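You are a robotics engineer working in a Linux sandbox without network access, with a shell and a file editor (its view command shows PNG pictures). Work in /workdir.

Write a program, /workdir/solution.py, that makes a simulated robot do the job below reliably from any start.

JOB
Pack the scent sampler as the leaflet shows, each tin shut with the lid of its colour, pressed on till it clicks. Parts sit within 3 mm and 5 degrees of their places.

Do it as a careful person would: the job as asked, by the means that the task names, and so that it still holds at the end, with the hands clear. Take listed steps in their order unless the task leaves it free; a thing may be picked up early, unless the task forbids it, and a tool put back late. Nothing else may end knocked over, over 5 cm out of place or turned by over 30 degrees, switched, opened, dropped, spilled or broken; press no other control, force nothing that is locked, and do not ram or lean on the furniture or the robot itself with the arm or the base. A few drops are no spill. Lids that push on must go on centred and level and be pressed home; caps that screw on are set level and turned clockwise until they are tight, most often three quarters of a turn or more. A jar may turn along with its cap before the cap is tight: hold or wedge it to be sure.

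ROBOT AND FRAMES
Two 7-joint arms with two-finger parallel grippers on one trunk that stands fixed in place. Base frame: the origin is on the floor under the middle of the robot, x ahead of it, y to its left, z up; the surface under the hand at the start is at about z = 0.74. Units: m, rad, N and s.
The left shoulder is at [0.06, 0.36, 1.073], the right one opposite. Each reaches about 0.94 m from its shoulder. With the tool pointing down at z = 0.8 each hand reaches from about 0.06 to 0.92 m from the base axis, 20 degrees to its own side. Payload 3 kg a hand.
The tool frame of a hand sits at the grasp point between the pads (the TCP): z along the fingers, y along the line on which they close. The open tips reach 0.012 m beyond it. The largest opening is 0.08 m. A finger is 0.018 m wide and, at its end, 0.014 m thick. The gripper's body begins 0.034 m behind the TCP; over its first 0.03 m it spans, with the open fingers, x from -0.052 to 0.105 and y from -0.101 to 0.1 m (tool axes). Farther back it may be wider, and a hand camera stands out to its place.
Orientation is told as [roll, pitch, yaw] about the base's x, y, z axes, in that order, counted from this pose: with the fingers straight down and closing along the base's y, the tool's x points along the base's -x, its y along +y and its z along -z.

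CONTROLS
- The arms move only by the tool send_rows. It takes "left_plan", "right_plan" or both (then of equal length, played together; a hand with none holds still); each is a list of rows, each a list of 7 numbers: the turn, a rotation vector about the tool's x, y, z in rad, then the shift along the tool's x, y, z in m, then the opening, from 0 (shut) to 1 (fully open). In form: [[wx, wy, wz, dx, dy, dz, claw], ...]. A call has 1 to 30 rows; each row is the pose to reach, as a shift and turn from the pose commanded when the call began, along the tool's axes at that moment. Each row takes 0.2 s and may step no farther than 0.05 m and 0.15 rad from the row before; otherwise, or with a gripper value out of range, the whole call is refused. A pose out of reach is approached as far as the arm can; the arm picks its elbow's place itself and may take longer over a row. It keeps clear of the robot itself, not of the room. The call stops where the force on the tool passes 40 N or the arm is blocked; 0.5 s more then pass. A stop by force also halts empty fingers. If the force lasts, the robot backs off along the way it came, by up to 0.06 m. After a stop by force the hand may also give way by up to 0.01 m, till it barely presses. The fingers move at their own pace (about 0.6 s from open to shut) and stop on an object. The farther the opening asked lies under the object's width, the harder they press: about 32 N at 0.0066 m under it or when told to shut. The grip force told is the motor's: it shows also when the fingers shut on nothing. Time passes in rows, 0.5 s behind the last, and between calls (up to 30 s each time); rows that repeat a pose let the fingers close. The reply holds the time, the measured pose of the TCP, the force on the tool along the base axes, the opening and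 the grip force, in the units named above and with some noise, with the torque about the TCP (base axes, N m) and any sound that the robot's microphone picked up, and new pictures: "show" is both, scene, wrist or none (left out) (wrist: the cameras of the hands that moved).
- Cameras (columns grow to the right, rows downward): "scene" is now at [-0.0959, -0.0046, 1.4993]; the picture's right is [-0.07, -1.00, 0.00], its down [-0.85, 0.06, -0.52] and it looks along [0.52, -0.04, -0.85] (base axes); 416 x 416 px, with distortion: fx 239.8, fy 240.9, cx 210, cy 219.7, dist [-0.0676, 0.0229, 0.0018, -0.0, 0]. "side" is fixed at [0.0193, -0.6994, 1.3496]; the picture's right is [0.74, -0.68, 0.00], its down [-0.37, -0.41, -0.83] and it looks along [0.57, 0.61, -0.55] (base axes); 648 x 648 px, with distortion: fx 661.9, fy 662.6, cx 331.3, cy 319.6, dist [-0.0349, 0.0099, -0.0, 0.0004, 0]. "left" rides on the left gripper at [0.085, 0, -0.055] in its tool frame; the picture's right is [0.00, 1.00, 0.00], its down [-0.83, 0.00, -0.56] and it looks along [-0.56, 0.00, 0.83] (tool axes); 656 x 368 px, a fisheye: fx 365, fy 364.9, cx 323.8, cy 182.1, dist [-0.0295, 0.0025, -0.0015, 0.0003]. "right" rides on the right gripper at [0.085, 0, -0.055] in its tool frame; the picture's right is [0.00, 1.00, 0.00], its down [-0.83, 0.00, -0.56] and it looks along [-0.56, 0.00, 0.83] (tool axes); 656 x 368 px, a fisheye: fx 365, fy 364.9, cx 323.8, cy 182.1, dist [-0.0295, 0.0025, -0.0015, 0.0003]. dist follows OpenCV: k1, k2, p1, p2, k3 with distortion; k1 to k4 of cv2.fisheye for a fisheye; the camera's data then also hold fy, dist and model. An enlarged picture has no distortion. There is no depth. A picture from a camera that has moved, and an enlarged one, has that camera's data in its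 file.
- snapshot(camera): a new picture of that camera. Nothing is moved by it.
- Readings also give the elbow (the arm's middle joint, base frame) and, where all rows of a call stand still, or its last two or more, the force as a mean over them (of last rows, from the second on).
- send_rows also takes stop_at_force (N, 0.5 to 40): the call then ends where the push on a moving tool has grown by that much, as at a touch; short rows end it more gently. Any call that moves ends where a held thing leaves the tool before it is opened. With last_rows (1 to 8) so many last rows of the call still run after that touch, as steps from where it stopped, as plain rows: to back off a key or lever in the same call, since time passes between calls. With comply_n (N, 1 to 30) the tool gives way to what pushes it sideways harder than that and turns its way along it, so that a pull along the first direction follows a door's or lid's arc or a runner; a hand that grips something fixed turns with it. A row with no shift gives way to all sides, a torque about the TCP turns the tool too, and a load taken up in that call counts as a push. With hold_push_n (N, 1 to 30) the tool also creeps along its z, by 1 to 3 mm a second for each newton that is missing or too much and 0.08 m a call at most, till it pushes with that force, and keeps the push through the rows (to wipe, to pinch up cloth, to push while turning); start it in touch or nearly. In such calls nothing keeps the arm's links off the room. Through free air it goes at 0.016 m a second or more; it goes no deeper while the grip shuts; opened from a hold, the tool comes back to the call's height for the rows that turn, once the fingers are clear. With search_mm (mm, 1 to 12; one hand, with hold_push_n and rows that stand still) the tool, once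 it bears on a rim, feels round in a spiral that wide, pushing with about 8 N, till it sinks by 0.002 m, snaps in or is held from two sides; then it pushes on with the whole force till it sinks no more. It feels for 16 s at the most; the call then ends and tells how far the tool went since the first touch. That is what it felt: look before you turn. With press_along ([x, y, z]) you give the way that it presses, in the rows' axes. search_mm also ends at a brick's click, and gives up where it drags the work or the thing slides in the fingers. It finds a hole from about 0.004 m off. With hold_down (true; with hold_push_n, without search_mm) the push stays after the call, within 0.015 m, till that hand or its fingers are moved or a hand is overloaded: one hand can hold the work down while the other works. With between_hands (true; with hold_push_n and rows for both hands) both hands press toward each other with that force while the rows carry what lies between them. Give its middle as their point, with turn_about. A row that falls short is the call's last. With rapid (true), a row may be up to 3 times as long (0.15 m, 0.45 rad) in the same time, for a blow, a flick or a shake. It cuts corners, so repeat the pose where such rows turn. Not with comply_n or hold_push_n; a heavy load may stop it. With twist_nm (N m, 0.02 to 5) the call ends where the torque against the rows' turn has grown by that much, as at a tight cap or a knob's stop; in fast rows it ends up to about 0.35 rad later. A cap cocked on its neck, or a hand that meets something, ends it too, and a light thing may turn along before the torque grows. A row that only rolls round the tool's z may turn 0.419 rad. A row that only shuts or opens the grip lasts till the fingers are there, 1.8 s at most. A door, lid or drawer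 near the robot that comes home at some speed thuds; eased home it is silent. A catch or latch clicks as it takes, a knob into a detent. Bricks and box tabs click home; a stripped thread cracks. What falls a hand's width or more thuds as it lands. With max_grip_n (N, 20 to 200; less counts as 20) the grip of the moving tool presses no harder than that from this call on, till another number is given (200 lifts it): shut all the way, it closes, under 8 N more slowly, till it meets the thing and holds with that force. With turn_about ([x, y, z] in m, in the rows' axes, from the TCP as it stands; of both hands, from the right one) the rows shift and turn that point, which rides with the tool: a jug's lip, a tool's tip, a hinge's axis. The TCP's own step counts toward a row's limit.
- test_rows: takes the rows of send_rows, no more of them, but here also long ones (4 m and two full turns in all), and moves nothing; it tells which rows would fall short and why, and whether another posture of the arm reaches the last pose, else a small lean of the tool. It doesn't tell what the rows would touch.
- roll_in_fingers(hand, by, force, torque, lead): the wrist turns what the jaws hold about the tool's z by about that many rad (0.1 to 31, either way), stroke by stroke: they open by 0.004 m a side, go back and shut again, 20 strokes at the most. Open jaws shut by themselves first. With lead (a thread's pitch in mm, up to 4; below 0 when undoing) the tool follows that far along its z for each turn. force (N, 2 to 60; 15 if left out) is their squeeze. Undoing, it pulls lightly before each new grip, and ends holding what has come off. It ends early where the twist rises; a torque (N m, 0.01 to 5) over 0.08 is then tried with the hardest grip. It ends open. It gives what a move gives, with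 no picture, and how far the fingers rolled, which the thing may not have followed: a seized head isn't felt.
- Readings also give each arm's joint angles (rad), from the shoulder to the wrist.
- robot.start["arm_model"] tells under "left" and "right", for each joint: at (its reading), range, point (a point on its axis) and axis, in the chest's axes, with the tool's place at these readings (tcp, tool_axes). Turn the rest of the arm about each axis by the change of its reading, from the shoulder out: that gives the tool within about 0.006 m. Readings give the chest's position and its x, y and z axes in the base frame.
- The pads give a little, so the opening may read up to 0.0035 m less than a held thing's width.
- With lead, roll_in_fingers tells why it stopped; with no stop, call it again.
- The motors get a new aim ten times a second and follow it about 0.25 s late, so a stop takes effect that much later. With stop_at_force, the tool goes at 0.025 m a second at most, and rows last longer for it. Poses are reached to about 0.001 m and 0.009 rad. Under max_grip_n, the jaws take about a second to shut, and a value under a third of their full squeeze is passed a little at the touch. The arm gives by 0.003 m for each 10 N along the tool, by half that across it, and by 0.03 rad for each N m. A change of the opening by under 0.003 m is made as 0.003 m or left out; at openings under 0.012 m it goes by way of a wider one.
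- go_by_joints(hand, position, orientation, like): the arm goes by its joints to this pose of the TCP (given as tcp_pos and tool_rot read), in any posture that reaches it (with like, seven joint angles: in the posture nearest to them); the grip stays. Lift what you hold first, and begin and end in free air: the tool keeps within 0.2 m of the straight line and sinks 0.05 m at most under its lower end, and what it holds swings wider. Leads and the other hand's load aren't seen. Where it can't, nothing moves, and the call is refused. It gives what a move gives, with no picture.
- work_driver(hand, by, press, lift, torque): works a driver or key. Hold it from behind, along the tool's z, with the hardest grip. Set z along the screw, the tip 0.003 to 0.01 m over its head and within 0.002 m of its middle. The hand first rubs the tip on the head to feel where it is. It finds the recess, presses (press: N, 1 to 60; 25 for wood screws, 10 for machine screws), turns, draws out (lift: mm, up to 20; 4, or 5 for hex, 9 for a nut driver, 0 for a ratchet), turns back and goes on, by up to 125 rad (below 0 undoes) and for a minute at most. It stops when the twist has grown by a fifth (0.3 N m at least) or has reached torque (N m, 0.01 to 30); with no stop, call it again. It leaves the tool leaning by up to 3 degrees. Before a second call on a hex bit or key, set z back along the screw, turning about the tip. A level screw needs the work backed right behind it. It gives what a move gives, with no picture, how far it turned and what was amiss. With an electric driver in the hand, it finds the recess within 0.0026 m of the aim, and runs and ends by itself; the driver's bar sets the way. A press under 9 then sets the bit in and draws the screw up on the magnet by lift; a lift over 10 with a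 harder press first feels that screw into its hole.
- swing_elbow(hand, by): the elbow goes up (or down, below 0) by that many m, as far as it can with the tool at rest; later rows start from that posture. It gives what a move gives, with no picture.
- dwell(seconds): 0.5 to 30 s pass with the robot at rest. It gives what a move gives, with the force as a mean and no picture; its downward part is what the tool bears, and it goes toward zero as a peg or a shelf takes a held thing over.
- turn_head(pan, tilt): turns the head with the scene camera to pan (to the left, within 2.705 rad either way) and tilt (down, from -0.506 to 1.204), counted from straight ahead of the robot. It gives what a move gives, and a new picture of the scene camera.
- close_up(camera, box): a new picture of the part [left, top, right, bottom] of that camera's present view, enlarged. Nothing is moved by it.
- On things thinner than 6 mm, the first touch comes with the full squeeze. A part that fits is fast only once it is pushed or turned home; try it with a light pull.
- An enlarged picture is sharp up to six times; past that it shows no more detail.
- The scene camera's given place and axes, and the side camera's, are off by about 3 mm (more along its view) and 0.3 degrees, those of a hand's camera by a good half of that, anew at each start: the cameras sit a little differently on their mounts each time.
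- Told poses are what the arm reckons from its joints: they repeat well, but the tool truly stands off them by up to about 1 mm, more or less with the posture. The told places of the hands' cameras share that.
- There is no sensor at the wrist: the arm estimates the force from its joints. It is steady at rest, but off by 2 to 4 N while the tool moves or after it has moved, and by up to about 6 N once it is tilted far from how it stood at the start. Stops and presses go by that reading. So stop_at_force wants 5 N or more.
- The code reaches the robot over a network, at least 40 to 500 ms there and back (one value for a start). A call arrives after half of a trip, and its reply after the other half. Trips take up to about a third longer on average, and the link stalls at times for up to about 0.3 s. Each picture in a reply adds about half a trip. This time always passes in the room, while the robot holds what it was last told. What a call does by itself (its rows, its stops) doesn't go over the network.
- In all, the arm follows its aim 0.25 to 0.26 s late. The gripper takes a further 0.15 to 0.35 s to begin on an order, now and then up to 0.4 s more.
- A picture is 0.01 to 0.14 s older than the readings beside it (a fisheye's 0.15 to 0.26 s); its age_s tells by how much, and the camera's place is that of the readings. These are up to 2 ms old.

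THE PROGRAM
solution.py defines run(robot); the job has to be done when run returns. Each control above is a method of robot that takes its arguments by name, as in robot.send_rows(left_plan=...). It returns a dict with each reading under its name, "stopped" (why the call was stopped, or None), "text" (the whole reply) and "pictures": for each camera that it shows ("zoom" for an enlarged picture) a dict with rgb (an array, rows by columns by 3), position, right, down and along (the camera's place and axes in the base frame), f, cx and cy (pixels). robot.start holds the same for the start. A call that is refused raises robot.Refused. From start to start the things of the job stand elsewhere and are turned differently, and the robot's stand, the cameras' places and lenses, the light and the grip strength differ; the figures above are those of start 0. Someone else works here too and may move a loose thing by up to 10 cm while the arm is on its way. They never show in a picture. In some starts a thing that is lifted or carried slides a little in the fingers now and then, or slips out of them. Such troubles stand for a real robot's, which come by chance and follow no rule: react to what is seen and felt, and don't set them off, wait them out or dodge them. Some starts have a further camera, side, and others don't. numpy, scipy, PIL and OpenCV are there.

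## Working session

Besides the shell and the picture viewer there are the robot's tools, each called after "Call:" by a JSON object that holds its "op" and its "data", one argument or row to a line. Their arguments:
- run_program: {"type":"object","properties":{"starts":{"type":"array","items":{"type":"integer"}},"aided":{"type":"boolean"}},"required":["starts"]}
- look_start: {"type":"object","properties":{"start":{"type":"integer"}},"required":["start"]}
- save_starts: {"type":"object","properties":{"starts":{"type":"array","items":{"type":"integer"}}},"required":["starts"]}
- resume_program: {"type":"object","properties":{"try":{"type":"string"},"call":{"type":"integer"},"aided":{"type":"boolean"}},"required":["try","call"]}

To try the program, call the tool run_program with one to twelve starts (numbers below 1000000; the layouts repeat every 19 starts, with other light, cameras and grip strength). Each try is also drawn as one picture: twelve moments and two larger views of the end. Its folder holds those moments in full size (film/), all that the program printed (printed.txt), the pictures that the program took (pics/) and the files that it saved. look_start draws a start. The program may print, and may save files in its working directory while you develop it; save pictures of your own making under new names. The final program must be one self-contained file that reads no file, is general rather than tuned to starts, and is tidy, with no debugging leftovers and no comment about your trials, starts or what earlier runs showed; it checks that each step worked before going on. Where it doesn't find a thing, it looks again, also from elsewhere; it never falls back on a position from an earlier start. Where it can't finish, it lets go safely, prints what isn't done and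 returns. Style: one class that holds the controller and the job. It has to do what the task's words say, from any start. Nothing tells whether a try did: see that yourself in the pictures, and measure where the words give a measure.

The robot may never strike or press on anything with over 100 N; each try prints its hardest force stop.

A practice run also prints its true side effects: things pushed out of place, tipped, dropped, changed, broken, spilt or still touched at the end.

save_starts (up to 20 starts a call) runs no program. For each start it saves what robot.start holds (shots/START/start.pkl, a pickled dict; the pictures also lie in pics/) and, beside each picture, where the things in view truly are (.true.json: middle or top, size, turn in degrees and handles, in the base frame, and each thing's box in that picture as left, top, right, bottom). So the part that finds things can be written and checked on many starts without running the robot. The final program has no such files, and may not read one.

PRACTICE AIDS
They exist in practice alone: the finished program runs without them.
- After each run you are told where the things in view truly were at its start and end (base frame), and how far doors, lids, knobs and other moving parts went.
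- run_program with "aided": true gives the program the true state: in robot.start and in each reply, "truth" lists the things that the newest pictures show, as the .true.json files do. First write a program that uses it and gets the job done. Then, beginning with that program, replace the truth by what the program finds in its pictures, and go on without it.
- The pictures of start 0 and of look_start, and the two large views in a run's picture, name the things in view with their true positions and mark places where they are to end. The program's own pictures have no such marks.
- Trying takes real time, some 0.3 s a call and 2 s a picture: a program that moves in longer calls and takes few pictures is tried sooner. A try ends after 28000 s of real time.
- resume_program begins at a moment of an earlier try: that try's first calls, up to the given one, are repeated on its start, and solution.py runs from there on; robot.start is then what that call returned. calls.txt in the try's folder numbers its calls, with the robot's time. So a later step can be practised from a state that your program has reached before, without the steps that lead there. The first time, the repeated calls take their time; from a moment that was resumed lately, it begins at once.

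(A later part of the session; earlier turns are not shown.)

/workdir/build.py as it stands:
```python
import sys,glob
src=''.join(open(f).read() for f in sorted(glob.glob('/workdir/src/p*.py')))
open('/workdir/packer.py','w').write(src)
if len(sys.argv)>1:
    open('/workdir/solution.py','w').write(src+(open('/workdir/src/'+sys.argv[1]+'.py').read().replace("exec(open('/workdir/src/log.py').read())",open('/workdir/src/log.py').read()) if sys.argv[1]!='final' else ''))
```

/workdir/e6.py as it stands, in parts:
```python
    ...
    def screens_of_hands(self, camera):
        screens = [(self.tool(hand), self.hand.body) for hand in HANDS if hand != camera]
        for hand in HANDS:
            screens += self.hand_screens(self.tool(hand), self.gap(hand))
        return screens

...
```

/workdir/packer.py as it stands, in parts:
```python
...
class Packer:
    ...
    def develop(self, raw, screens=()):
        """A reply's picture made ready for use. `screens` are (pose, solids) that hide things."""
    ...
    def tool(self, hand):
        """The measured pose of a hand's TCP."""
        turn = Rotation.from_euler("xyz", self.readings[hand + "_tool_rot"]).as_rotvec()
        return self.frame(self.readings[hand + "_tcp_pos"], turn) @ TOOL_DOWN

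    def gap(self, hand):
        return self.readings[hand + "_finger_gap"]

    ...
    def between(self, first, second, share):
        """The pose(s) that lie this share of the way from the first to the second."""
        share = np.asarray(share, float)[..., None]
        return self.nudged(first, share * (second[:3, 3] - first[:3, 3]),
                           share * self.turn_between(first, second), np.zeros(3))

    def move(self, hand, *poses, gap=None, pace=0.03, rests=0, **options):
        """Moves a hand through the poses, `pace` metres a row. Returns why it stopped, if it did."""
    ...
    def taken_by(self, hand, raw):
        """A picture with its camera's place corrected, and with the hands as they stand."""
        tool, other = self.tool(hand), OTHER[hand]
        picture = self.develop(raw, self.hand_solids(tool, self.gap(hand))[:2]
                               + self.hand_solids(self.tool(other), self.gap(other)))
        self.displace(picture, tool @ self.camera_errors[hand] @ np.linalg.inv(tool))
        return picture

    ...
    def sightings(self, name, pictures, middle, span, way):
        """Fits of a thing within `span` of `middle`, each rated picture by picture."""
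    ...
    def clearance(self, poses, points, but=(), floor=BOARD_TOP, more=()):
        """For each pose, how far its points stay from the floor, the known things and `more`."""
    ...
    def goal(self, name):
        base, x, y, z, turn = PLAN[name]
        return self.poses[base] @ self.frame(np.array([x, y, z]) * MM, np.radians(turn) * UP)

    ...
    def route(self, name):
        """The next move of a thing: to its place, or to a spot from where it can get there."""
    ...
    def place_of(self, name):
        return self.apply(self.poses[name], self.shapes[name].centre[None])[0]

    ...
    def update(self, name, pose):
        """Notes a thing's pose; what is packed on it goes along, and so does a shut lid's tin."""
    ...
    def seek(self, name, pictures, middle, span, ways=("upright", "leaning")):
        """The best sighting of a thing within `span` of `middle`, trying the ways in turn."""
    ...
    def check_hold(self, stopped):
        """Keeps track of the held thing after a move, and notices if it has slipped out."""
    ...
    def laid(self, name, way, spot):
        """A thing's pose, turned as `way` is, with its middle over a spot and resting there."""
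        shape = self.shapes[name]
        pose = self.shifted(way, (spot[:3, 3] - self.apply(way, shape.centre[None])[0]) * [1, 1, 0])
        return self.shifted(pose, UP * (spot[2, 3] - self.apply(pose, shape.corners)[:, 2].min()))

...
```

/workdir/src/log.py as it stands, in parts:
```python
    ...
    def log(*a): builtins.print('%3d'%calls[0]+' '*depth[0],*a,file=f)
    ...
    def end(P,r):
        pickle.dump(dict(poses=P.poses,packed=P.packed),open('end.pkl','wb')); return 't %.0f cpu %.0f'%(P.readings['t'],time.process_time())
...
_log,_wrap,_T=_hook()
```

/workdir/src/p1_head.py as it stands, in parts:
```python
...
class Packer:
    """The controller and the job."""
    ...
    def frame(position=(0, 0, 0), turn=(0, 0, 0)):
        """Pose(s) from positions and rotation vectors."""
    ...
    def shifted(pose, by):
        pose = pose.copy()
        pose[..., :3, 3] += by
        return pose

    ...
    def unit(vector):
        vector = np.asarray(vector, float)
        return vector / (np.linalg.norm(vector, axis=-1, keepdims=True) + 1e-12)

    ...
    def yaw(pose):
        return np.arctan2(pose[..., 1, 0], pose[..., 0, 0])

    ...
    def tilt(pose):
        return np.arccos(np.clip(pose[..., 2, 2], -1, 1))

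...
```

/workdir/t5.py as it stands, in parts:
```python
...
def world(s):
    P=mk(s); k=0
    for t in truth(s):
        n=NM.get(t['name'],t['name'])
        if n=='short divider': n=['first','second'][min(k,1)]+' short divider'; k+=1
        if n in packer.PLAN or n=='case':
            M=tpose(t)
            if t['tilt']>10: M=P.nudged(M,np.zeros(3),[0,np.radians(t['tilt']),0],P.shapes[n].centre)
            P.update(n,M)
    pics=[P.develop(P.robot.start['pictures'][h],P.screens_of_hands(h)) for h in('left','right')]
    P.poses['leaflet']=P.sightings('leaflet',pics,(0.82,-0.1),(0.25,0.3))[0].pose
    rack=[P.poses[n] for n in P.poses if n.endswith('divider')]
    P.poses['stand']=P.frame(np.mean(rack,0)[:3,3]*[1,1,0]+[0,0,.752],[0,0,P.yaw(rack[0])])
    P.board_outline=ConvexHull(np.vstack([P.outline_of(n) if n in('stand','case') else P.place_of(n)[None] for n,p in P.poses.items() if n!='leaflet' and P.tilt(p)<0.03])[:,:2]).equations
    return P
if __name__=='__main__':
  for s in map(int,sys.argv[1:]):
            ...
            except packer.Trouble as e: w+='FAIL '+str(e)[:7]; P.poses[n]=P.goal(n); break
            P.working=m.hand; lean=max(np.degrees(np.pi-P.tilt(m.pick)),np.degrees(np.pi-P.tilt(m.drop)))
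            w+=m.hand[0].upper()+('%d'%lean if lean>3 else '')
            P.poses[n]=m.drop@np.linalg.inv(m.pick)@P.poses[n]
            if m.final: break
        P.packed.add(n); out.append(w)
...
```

```bash
cd /workdir && python - <<'E'
s=open('t5.py').read()
s=s.replace("pics=[P.develop(P.robot.start['pictures'][h],P.screens_of_hands(h)) for h in('left','right')]\n    P.poses['leaflet']=P.sightings('leaflet',pics,(0.82,-0.1),(0.25,0.3))[0].pose","pics=[P.taken_by(h,P.robot.start['pictures'][h]) for h in('left','right')]\n    P.poses['leaflet']=P.seek('leaflet',pics,(0.82,-0.1),(0.25,0.3),['upright']).pose")
s=s.replace("""            P.working=m.hand; lean=max(np.degrees(np.pi-P.tilt(m.pick)),np.degrees(np.pi-P.tilt(m.drop)))
            w+=m.hand[0].upper()+('%d'%lean if lean>3 else '')
            P.poses[n]=m.drop@np.linalg.inv(m.pick)@P.poses[n]
""","""            w+=say(P,n,m)
""").replace("if __name__","""def say(P,n,m):
    l=m.second or m.first; P.working=l.hand; lean=max(np.degrees(np.pi-P.tilt(P.poses[n]@m.first.grasp)),np.degrees(np.pi-P.tilt(m.end@l.grasp)))
    P.poses[n]=m.end if m.final else P.frame((*m.end[:2,3],.752),[0,0,P.yaw(m.end)])
    return m.first.hand[0].upper()+('>' if m.second else '')+('%d'%lean if lean>3 else '')+('t%d'%np.degrees(P.tilt(m.end)) if P.tilt(m.end)>.1 else '')
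if __name__""")
open('t5.py','w').write(s)
E
cat > t22.py <<'E'
from t5 import *
rng=np.random.default_rng(0)
for s in map(int,sys.argv[1:]):
    P0=world(s); base=dict(P0.poses)
    for n,tl in(('long divider',90),('first short divider',90),('purple lid',180),('purple tin',180),('purple tin',90),('match pot',90),('snuffer bell',112)):
        out=[]; t0=time.time()
        for rep in range(4):
            P=P0; P.poses=dict(base); P.packed=set(); P.labelled=set()
            for k in packer.PLAN:
                if k==n: break
                P.poses[k]=P.goal(k); P.packed.add(k)
            sh=P.shapes[n]
            for _ in range(200):
                xy=P.place_of(n)[:2]+(P.goal(n)[:2,3]-P.place_of(n)[:2])*rng.random()+rng.normal(size=2)*.03
                pose=P.laid(n,P.frame(turn=[0,0,rng.random()*6.3])@P.frame(turn=[np.radians(tl),0,0]),P.frame((*xy,.752)))
                if P.clearance(pose[None],sh.skin,[n],-9)[0]>0.001: break
            P.update(n,pose); w='(%d,%d)'%tuple(xy*100)
            for it in range(4):
                if n.endswith('tin') and P.tilt(P.poses[n])<0.12: P.labelled.add(n)
                try: m=P.route(n)
                except packer.Trouble as e: w+='FAIL '+str(e)[:7]; break
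                w+=say(P,n,m)
                if m.final: break
            out.append(w)
        print(s,n,tl,'%.0fs'%(time.time()-t0),' '.join(out),flush=True)
E
(python t5.py 0 1 2 3 4 5 6 7 8 9 10 11 12 13 14 15 16 17 18 > v/t5.txt 2>&1 &) ; timeout 560 python t22.py 0 6; cat v/t5.txt
```

```text
0 long divider 90 4s (45,-26)R> (49,-25)L> (48,-23)L> (47,-21)R>
0 first short divider 90 3s (46,-18)L>12 (50,-25)FAIL no hand (42,-28)R>12 (49,-21)L>12
0 purple lid 180 20s (45,14)L>R (39,17)L>R (49,14)R>L (52,13)R>L
0 purple tin 180 23s (67,14)L>R (66,13)L>R (72,21)L>R (64,13)L>R
0 purple tin 90 110s (67,18)R45t17R (66,7)L>R (61,13)L45t17L (63,13)L>R
0 match pot 90 168s (48,3)R45t17R (50,5)R>45L (47,1)R>45L (49,5)L>45R
0 snuffer bell 112 92s (66,0)FAIL no hand (61,2)FAIL no hand (62,7)L>8R (61,7)FAIL there i
6 long divider 90 3s (69,-34)FAIL there i (69,-35)FAIL no hand (63,-34)FAIL there i (68,-29)R>23R
6 first short divider 90 3s (63,-30)R>23 (65,-33)R>23 (63,-30)R>23 (67,-29)R>23
6 purple lid 180 14s (63,2)L>R (60,9)L>R (60,4)R>R (69,3)R>R
6 purple tin 180 20s (80,4)L>23LR (82,-1)FAIL no hand (78,4)R>11LR (76,2)R>11LR
6 purple tin 90 79s (83,2)FAIL there i (73,1)L>15R (80,2)FAIL there i (84,0)FAIL there i
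0 27s lod:R fid:R sed:R put:R ort:L grt:L pit:L pul:L orl:L grl:L pil:L map:L snb:L coc:R
1 26s lod:R fid:R sed:R put:L ort:L grt:L pit:L pul:L orl:L grl:L pil:L map:L snb:L coc:R
2 27s lod:R fid:R sed:R put:L23L ort:L11 grt:L pit:L pul:L orl:R grl:R pil:R map:R snb:R coc:R
3 26s lod:R fid:R sed:R put:L ort:L grt:L pit:L pul:L orl:L grl:L pil:L map:L snb:L coc:R
4 25s lod:R fid:R sed:R put:L ort:L grt:L12 pit:L45L pul:L orl:L grl:L12 pil:L map:L snb:L coc:R
5 28s lod:R fid:R sed:R put:R ort:L grt:L pit:L21L pul:L orl:L grl:L pil:L map:L snb:L coc:R
6 20s lod:R fid:R sed:R put:L12R ort:LR12 grt:R pit:R12 pul:R orl:R grl:R pil:R map:R snb:R coc:R
7 20s lod:R fid:R sed:R put:L ort:L grt:L pit:L pul:L orl:L grl:L pil:L map:L snb:L coc:R
8 24s lod:R fid:R sed:R put:R ort:L grt:L pit:L pul:L orl:L grl:L pil:L map:L snb:L coc:R
9 18s lod:R fid:R sed:R put:R ort:LR12 grt:R pit:R pul:R orl:R grl:R pil:R map:L12 snb:R coc:R
10 20s lod:R fid:R sed:R put:L23R ort:LR grt:R pit:R pul:R orl:R grl:R pil:R map:R snb:R12 coc:R
11 19s lod:R fid:R sed:R put:L ort:L grt:L pit:L pul:L orl:L grl:L pil:L map:L snb:L coc:R
12 19s lod:R fid:R sed:R put:L ort:L grt:R pit:L pul:L orl:L grl:L12 pil:L map:L snb:L coc:R
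13 23s lod:R fid:R sed:R put:R ort:L18L grt:L pit:R pul:R orl:R grl:R pil:R map:R snb:R coc:R
14 14s lod:R fid:R sed:R put:L ort:L12 grt:L pit:L pul:L orl:R grl:R pil:R map:L snb:L coc:R
15 20s lod:R fid:R sed:R put:L23L ort:L grt:L pit:L pul:L orl:L grl:L pil:L map:L snb:L coc:R
16 24s lod:R fid:R sed:R put:R ort:L12 grt:L pit:L pul:L orl:R grl:R pil:R map:R snb:R coc:R
17 26s lod:R fid:R sed:R put:L23L ort:L23R grt:R pit:L pul:L orl:R grl:R pil:R map:L snb:L coc:R
18 15s lod:R fid:R sed:R put:L12 ort:L23 grt:L pit:L pul:L12 orl:R grl:L pil:L map:L snb:L12 coc:R
```

```bash
cd /workdir && cat > src/drop.py <<'E'
exec(open('/workdir/src/log.py').read())
ONLY=['long divider','first short divider']
DROP={'long divider':1,'first short divider':1}
_i=Packer.install
def _inst(P,n):
    if n in ONLY: _i(P,n)
Packer.install=_inst
_c=Packer.carry
def _carry(P,hand,*poses,**k):
    n=P.held
    if n and hand==P.holder and DROP.get(n,0)>0 and np.linalg.norm((poses[-1]-P.aims[hand])[:2,3])>0.05:
        DROP[n]-=1; rng=np.random.default_rng(int(P.robot.start['pictures']['left']['rgb'].sum())+len(P.packed))
        way=[P.aims[hand],*poses]; L=np.cumsum([0]+[np.linalg.norm((b-a)[:3,3]) for a,b in zip(way,way[1:])])
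        s=rng.uniform(0.15,0.95)*L[-1]; i=np.searchsorted(L,s)
        P.move(hand,*poses[:i-1],P.between(way[i-1],way[i],(s-L[i-1])/(L[i]-L[i-1])))
        _log('DROP',n,P.tool(hand)[:3,3]*1000)
        P.move(hand,P.shifted(P.aims[hand],P.unit((way[i]-way[i-1])[:3,3])*0.04),gap=P.gap(hand)+0.012,pace=0.008); P.move(hand,gap=0.0); P.check_hold(None)
    return _c(P,hand,*poses,**k)
Packer.carry=_carry
E
python build.py drop && python -c "import solution" && echo ok
```

```text
ok
```

Call:
{"op": "run_program", "data": {
  "starts": [19,20],
  "aided": true
}}

```text
start 19: the program ran to its end; ended at 450 s after 200 calls; force stops 0; side effects: none; picture: runs/020_start19/film.png
truly, at the start (base frame, m): sampler case middle [0.565, -0.092, 0.767], turned -90.0 degrees; long divider middle [0.493, -0.362, 0.769], turned -90.0 degrees; short divider middle [0.413, -0.362, 0.769], turned -90.0 degrees; short divider middle [0.453, -0.362, 0.769], turned -90.0 degrees; pink tin middle [0.512, 0.251, 0.77], turned -113.0 degrees; green tin middle [0.538, 0.168, 0.77], turned -90.0 degrees; orange tin middle [0.645, 0.267, 0.77], turned -14.0 degrees; purple tin middle [0.641, 0.181, 0.77], turned 151.0 degrees; match pot middle [0.486, 0.077, 0.772], turned 1.0 degrees; snuffer bell middle [0.603, 0.062, 0.772], turned 163.0 degrees; case cover middle [0.62, -0.312, 0.787], turned 80.0 degrees; pink lid middle [0.39, 0.08, 0.757], turned 139.0 degrees; green lid middle [0.433, 0.258, 0.757], turned -90.0 degrees; orange lid middle [0.433, 0.003, 0.757], turned -90.0 degrees; purple lid middle [0.433, 0.173, 0.757], turned -90.0 degrees; divider stand middle [0.453, -0.362, 0.758], turned -90.0 degrees
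truly, at the end (base frame, m): sampler case middle [0.565, -0.092, 0.767], turned -90.0 degrees; long divider middle [0.574, -0.092, 0.771], turned -90.0 degrees; short divider middle [0.413, -0.362, 0.769], turned -90.0 degrees; short divider middle [0.453, -0.263, 0.763], turned -58.0 degrees; pink tin middle [0.512, 0.251, 0.77], turned -113.0 degrees; green tin middle [0.538, 0.168, 0.77], turned -90.0 degrees; orange tin middle [0.645, 0.267, 0.77], turned -14.0 degrees; purple tin middle [0.641, 0.181, 0.77], turned 151.0 degrees; match pot middle [0.486, 0.077, 0.772], turned 1.0 degrees; snuffer bell middle [0.603, 0.062, 0.772], turned 163.0 degrees; case cover middle [0.62, -0.312, 0.787], turned 80.0 degrees; pink lid middle [0.39, 0.08, 0.757], turned 139.0 degrees; green lid middle [0.433, 0.258, 0.757], turned -90.0 degrees; orange lid middle [0.433, 0.003, 0.757], turned -90.0 degrees; purple lid middle [0.433, 0.173, 0.757], turned -90.0 degrees; divider stand middle [0.453, -0.362, 0.758], turned -90.0 degrees
Trying again: the long divider slipped out
Trying again: the first short divider slipped out
Trying again: no hand can get at the first short divider or its place
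Trying again: no hand can get at the first short divider or its place
Trying again: no hand can get at the first short divider or its place
Trying again: no hand can get at the first short divider or its place
Trying again: no hand can get at the first short divider or its place
Trying again: no hand can get at the first short divider or its place
Trying again: no hand can get at the first short divider or its place
Trying again: no hand can get at the first short divider or its place
Trying again: no hand can get at the first short divider or its place
Trying again: no hand can get at the first short divider or its place
Trying again: no hand can get at the first short divider or its place
Trying again: no hand can get at the first short divider or its place
Trying again: no hand can get at the first short divider or its place
Stopped: the first short divider could not be put in its place. Not done: first short divider, second short divider, purple tin, orange tin, green tin, pink tin, purple lid, orange lid, green lid, pink lid, match pot, snuffer bell, cover

start 20: the program ran to its end; ended at 448 s after 188 calls; force stops 0; side effects: none; picture: runs/020_start20/film.png
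truly, at the start (base frame, m): sampler case middle [0.571, -0.076, 0.767], turned -180.0 degrees; long divider middle [0.543, -0.312, 0.769], turned -90.0 degrees; short divider middle [0.463, -0.312, 0.769], turned -90.0 degrees; short divider middle [0.503, -0.312, 0.769], turned -90.0 degrees; pink tin middle [0.588, 0.303, 0.77], turned -90.0 degrees; green tin middle [0.588, 0.218, 0.77], turned -90.0 degrees; orange tin middle [0.694, 0.305, 0.77], turned 134.0 degrees; purple tin middle [0.691, 0.218, 0.77], turned -94.0 degrees; match pot middle [0.62, 0.117, 0.772], turned -88.0 degrees; snuffer bell middle [0.711, 0.111, 0.772], turned 176.0 degrees; case cover middle [0.733, -0.387, 0.785], turned 102.0 degrees; pink lid middle [0.526, 0.138, 0.757], turned -90.0 degrees; green lid middle [0.483, 0.308, 0.757], turned -90.0 degrees; orange lid middle [0.523, 0.054, 0.757], turned 156.0 degrees; purple lid middle [0.483, 0.223, 0.757], turned -90.0 degrees; divider stand middle [0.503, -0.312, 0.758], turned -90.0 degrees
truly, at the end (base frame, m): sampler case middle [0.571, -0.076, 0.767], turned -180.0 degrees; long divider middle [0.571, -0.084, 0.771], turned 0.0 degrees; short divider middle [0.462, -0.312, 0.769], turned -90.0 degrees; short divider middle [0.501, -0.312, 0.769], turned -90.0 degrees; pink tin middle [0.588, 0.303, 0.77], turned -90.0 degrees; green tin middle [0.588, 0.218, 0.77], turned -90.0 degrees; orange tin middle [0.694, 0.305, 0.77], turned 134.0 degrees; purple tin middle [0.691, 0.218, 0.77], turned -94.0 degrees; match pot middle [0.62, 0.117, 0.772], turned -88.0 degrees; snuffer bell middle [0.711, 0.111, 0.772], turned 177.0 degrees; case cover middle [0.733, -0.387, 0.785], turned 102.0 degrees; pink lid middle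 [0.526, 0.138, 0.757], turned -90.0 degrees; green lid middle [0.483, 0.308, 0.757], turned -90.0 degrees; orange lid middle [0.523, 0.054, 0.757], turned 156.0 degrees; purple lid middle [0.483, 0.223, 0.757], turned -90.0 degrees; divider stand middle [0.502, -0.312, 0.758], turned -90.0 degrees
Trying again: the long divider slipped out
Trying again: the left arm fell short
Trying again: the left arm fell short
Trying again: the left arm fell short
Trying again: the left arm fell short
Trying again: the left arm fell short
Trying again: the left arm fell short
Trying again: the left arm fell short
Trying again: the left arm fell short
Trying again: the left arm fell short
Trying again: the left arm fell short
Trying again: the left arm fell short
Trying again: the left arm fell short
Trying again: the left arm fell short
Trying again: the left arm fell short
Stopped: the first short divider could not be put in its place. Not done: first short divider, second short divider, purple tin, orange tin, green tin, pink tin, purple lid, orange lid, green lid, pink lid, match pot, snuffer bell, cover
```

```bash
cd /workdir && sed -n 22,75p runs/020_start19/log.txt | cut -c1-170; echo; sed -n 22,200p runs/020_start20/log.txt | grep -v refit | head -50 | cut -c1-190
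```

```text
 11 install long divider
 17  refit long divider e0.90 p0.99 n147 [ 492.  -361.1  769. ] y90.2 t0.0 |err [-1.   0.9  0. ] y0 t0
 17  refit long divider e0.91 p0.85 n168 [ 492.9 -363.8  769. ] y90.1 t0.0 |err [-0.1 -1.8 -0. ] y0 t0
 17  refit long divider e0.91 p0.92 n314 [ 492.4 -362.4  769. ] y90.1 t0.0 |err [-0.6 -0.4  0. ] y0 t0
 17  route right final=True cost 0.8 pick [ 492.5 -377.4  780. ] lean 0 yaw 90 drop [ 572.3 -106.3  782. ] lean 0 yaw 90 room 3.0 10.0
 19  refit long divider e0.95 p0.93 n152 [ 492.4 -363.   768.9] y90.2 t0.0 |err [-0.6 -1.  -0.1] y0 t0
 21  close_on gap 3.2
 23  DROP long divider [ 514.5 -303.3  813.7]
 25  PRINT Trying again: the long divider slipped out
 25  let_go 
 27  look_round long divider
 32   seek orange lid s0.23 [295.2 124.5 757.2] y-0.1 t0.0 |err [-137.8  121.5    0.2] y90 t0
 32   seek long divider s0.71 [ 513.2 -282.6  763. ] y90.1 t0.0 |err [-1.8 -0.6  0. ] y0 t0
 39  refit long divider e0.89 p0.91 n173 [ 514.3 -281.6  763.2] y90.2 t0.0 |err [-0.7  0.4  0.2] y0 t0
 39  refit long divider e0.89 p0.72 n185 [ 515.1 -284.1  763.1] y90.0 t0.0 |err [ 0.1 -2.1  0.1] y0 t0
 39  refit long divider e0.89 p0.82 n358 [ 514.7 -282.8  763.2] y90.1 t0.0 |err [-0.3 -0.8  0.2] y0 t0
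 39  route left final=True cost 2.4 pick [ 514.6 -237.8  774. ] lean 0 yaw -90 drop [571.9 -46.3 782. ] lean 0 yaw -90 room 5.0 10.0
 44  refit long divider e0.91 p0.96 n166 [ 515.5 -281.7  762.8] y90.1 t0.0 |err [ 0.5  0.3 -0.2] y0 t0
 46  close_on gap 3.5
 50  refit case e0.64 p0.98 n385 [565.  -91.2 767. ] y-89.8 t0.2 |err [-0.   0.8  0. ] y0 t0
 52  refit case e0.68 p0.98 n156 [563.2 -92.9 767.3] y-89.9 t0.1 |err [-1.8 -0.9  0.3] y0 t0
 52  refit long divider e0.81 p0.89 n208 [571.8 -91.7 840.4] y90.5 t0.2 |err [-0.2  0.3 -0.6] y0 t0
 54  set_down short by 0.0 off [0.1 0.1] turn [-0.1 -0.1 -0. ]
 55  refit case e0.74 p0.98 n148 [562.8 -93.  767.8] y-89.7 t0.1 |err [-2.2 -1.   0.8] y0 t0
 55  refit long divider e0.88 p0.98 n90 [573.3 -91.1 771. ] y90.0 t0.5 |err [-0.7  0.9 -0. ] y0 t0
 64  refit case e0.79 p0.98 n205 [565.  -91.2 767.4] y-89.9 t0.0 |err [0.  0.8 0.4] y0 t0
 64  refit case e0.80 p0.98 n205 [565.  -91.2 767.6] y-89.9 t0.0 |err [-0.   0.8  0.6] y0 t0
 64  refit case e0.77 p0.81 n211 [565.4 -91.  767.4] y-89.9 t0.0 |err [0.4 1.  0.4] y0 t0
 64  refit long divider e0.85 p0.92 n291 [573.4 -90.6 771. ] y90.1 t0.0 |err [-0.6  1.4 -0. ] y0 t0
 64  is_in_place True [0.7 0.  0.1]
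 64 install first short divider
 72  refit first short divider e0.91 p0.97 n103 [ 451.9 -361.3  768.9] y90.1 t0.0 |err [-0.1  0.7 -0.1] y0 t0
 72  refit first short divider e0.88 p0.63 n104 [ 450.9 -362.7  768.9] y90.2 t0.0 |err [-1.1 -0.7 -0.1] y0 t0
 72  refit first short divider e0.91 p0.80 n207 [ 451.4 -362.   768.9] y90.1 t0.0 |err [-0.6  0.  -0.1] y0 t0
 72  route right final=True cost 1.3 pick [ 451.5 -378.   780. ] lean 0 yaw -90 drop [589.  -62.2 782. ] lean 0 yaw 0 room 3.0 2.7
 75  refit first short divider e0.93 p0.97 n59 [ 452.6 -361.   768.9] y90.2 t0.0 |err [ 0.6  1.  -0.1] y0 t0
 77  close_on gap 3.2
 79  DROP first short divider [ 460.7 -279.9  817.1]
 81  PRINT Trying again: the first short divider slipped out
 81  let_go 
 83  look_round first short divider
 88   seek pink lid s0.22 [391.1  77.4 757.2] y-4.0 t0.0 |err [ 1.1 -2.6  0.2] y-143 t0
 88   seek first short divider s0.57 [ 453.  -328.7  750.8] y0.3 t86.4 |err [ 40.   33.3 -18.2] y-90 t0
 92   seek first short divider s0.63 [ 453.8 -261.7  761.3] y121.7 t168.4 |err [ 0.8  1.3 -1.7] y-0 t0
 99  refit first short divider e0.73 p0.48 n119 [ 450.7 -264.3  761.7] y121.8 t168.4 |err [-2.3 -1.3 -1.3] y-0 t0
 99  refit first short divider e0.73 p0.97 n114 [ 455.2 -262.2  761.3] y121.9 t168.4 |err [ 2.2  0.8 -1.7] y-0 t0
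 99  refit first short divider e0.69 p0.82 n241 [ 454.4 -262.1  763.3] y121.9 t169.2 |err [1.4 0.9 0.3] y-0 t0
 99  PRINT Trying again: no hand can get at the first short divider or its place
 99  let_go 
107  refit first short divider e0.75 p0.49 n119 [ 449.6 -264.6  763.2] y121.8 t169.1 |err [-3.4 -1.6  0.2] y-0 t0
107  refit first short divider e0.74 p0.97 n116 [ 454.8 -260.1  763.3] y121.9 t169.2 |err [1.8 2.9 0.3] y-0 t0
107  refit first short divider e0.69 p0.82 n239 [ 454.5 -262.2  763.2] y121.9 t169.2 |err [1.5 0.8 0.2] y-0 t0
107  PRINT Trying again: no hand can get at the first short divider or its place
107  let_go 

 11 install long divider
 17  route right final=True cost 0.8 pick [ 543.1 -326.   780. ] lean 0 yaw 90 drop [554.6 -85.  782. ] lean 0 yaw 0 room 3.0 10.0
 21  close_on gap 3.3
 23  call stopped in row 4 (right hand): the held thing left the tool [ 542.7 -307.4  805.1] F[ 1.3 -0.1  0.2] []
 23  DROP long divider [ 542.7 -307.4  805.1]
 25  PRINT Trying again: the long divider slipped out
 25  let_go 
 27  look_round long divider
 32   seek long divider s0.87 [ 526.5 -310.9  765.7] y-86.9 t110.7 |err [-0.5  2.1  0.7] y0 t111
 39  route right> final=True cost 1.6 pick [ 527.2 -389.3  775.7] lean 21 yaw 93 drop [554.6 -85.  782. ] lean 0 yaw 0 room 5.7 10.0
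 43  close_on gap 20.8
 44  hand_over left
 47   swing right [ 0.2  0.4  0.1  1.9  0.8  1.9 -0.9] [ 438.   -70.9 1009.4]
 49   swing left [ 0.6 -0.2  0.1  2.3  0.1  0.8 -1.5] [ 461.7   34.3 1096.1]
 55   close_on gap 3.3
 58   swing right [-0.2 -0.5 -0.1  2.6 -0.1  1.  -0.3] [ 419.4 -480.  1050.4]
 59  swing left [ 0.6  0.1  0.1  2.2 -0.   0.9  0.7] [ 470.3    0.4 1000.2]
 67  set_down short by 2.5 off [-0.3  0.3] turn [-0. -0. -0.]
 78  is_in_place True [0.2 0.  1.2]
 78 install first short divider
 83  PRINT Trying again: the left arm fell short
 83  let_go 
 91  PRINT Trying again: the left arm fell short
 91  let_go 
 98  PRINT Trying again: the left arm fell short
 98  let_go 
101   swing left [-0.2 -0.5 -0.1  2.6 -0.1  1.  -0.3] [ 419.9  480.1 1049.7]
106  PRINT Trying again: the left arm fell short
106  let_go 
114  PRINT Trying again: the left arm fell short
114  let_go 
121  PRINT Trying again: the left arm fell short
121  let_go 
124   swing left [-0.2 -0.5 -0.1  2.6 -0.1  1.  -0.3] [ 420.4  480.  1050.6]
129  PRINT Trying again: the left arm fell short
129  let_go 
137  PRINT Trying again: the left arm fell short
137  let_go 
145  PRINT Trying again: the left arm fell short
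145  let_go 
148   swing left [-0.2 -0.5 -0.1  2.6 -0.1  1.  -0.3] [ 419.7  479.8 1049.6]
153  PRINT Trying again: the left arm fell short
153  let_go 
161  PRINT Trying again: the left arm fell short
161  let_go 
169  PRINT Trying again: the left arm fell short
169  let_go 
172   swing left [-0.2 -0.5 -0.1  2.6 -0.1  1.  -0.3] [ 419.9  479.7 1049.4]
177  PRINT Trying again: the left arm fell short
177  let_go 
```

```bash
cd /workdir && sed -n 78,92p runs/020_start20/calls.txt | cut -c1-420
```

```text
78 171.0 s close_up
79 176.0 s send_rows
80 177.1 s send_rows
81 177.2 s snapshot
82 177.4 s close_up
83 180.9 s send_rows
84 184.7 s send_rows
85 188.5 s send_rows
86 189.2 s send_rows
87 193.2 s send_rows
88 196.8 s send_rows
89 196.8 s snapshot
90 197.0 s close_up
91 200.5 s send_rows
92 204.3 s send_rows
```

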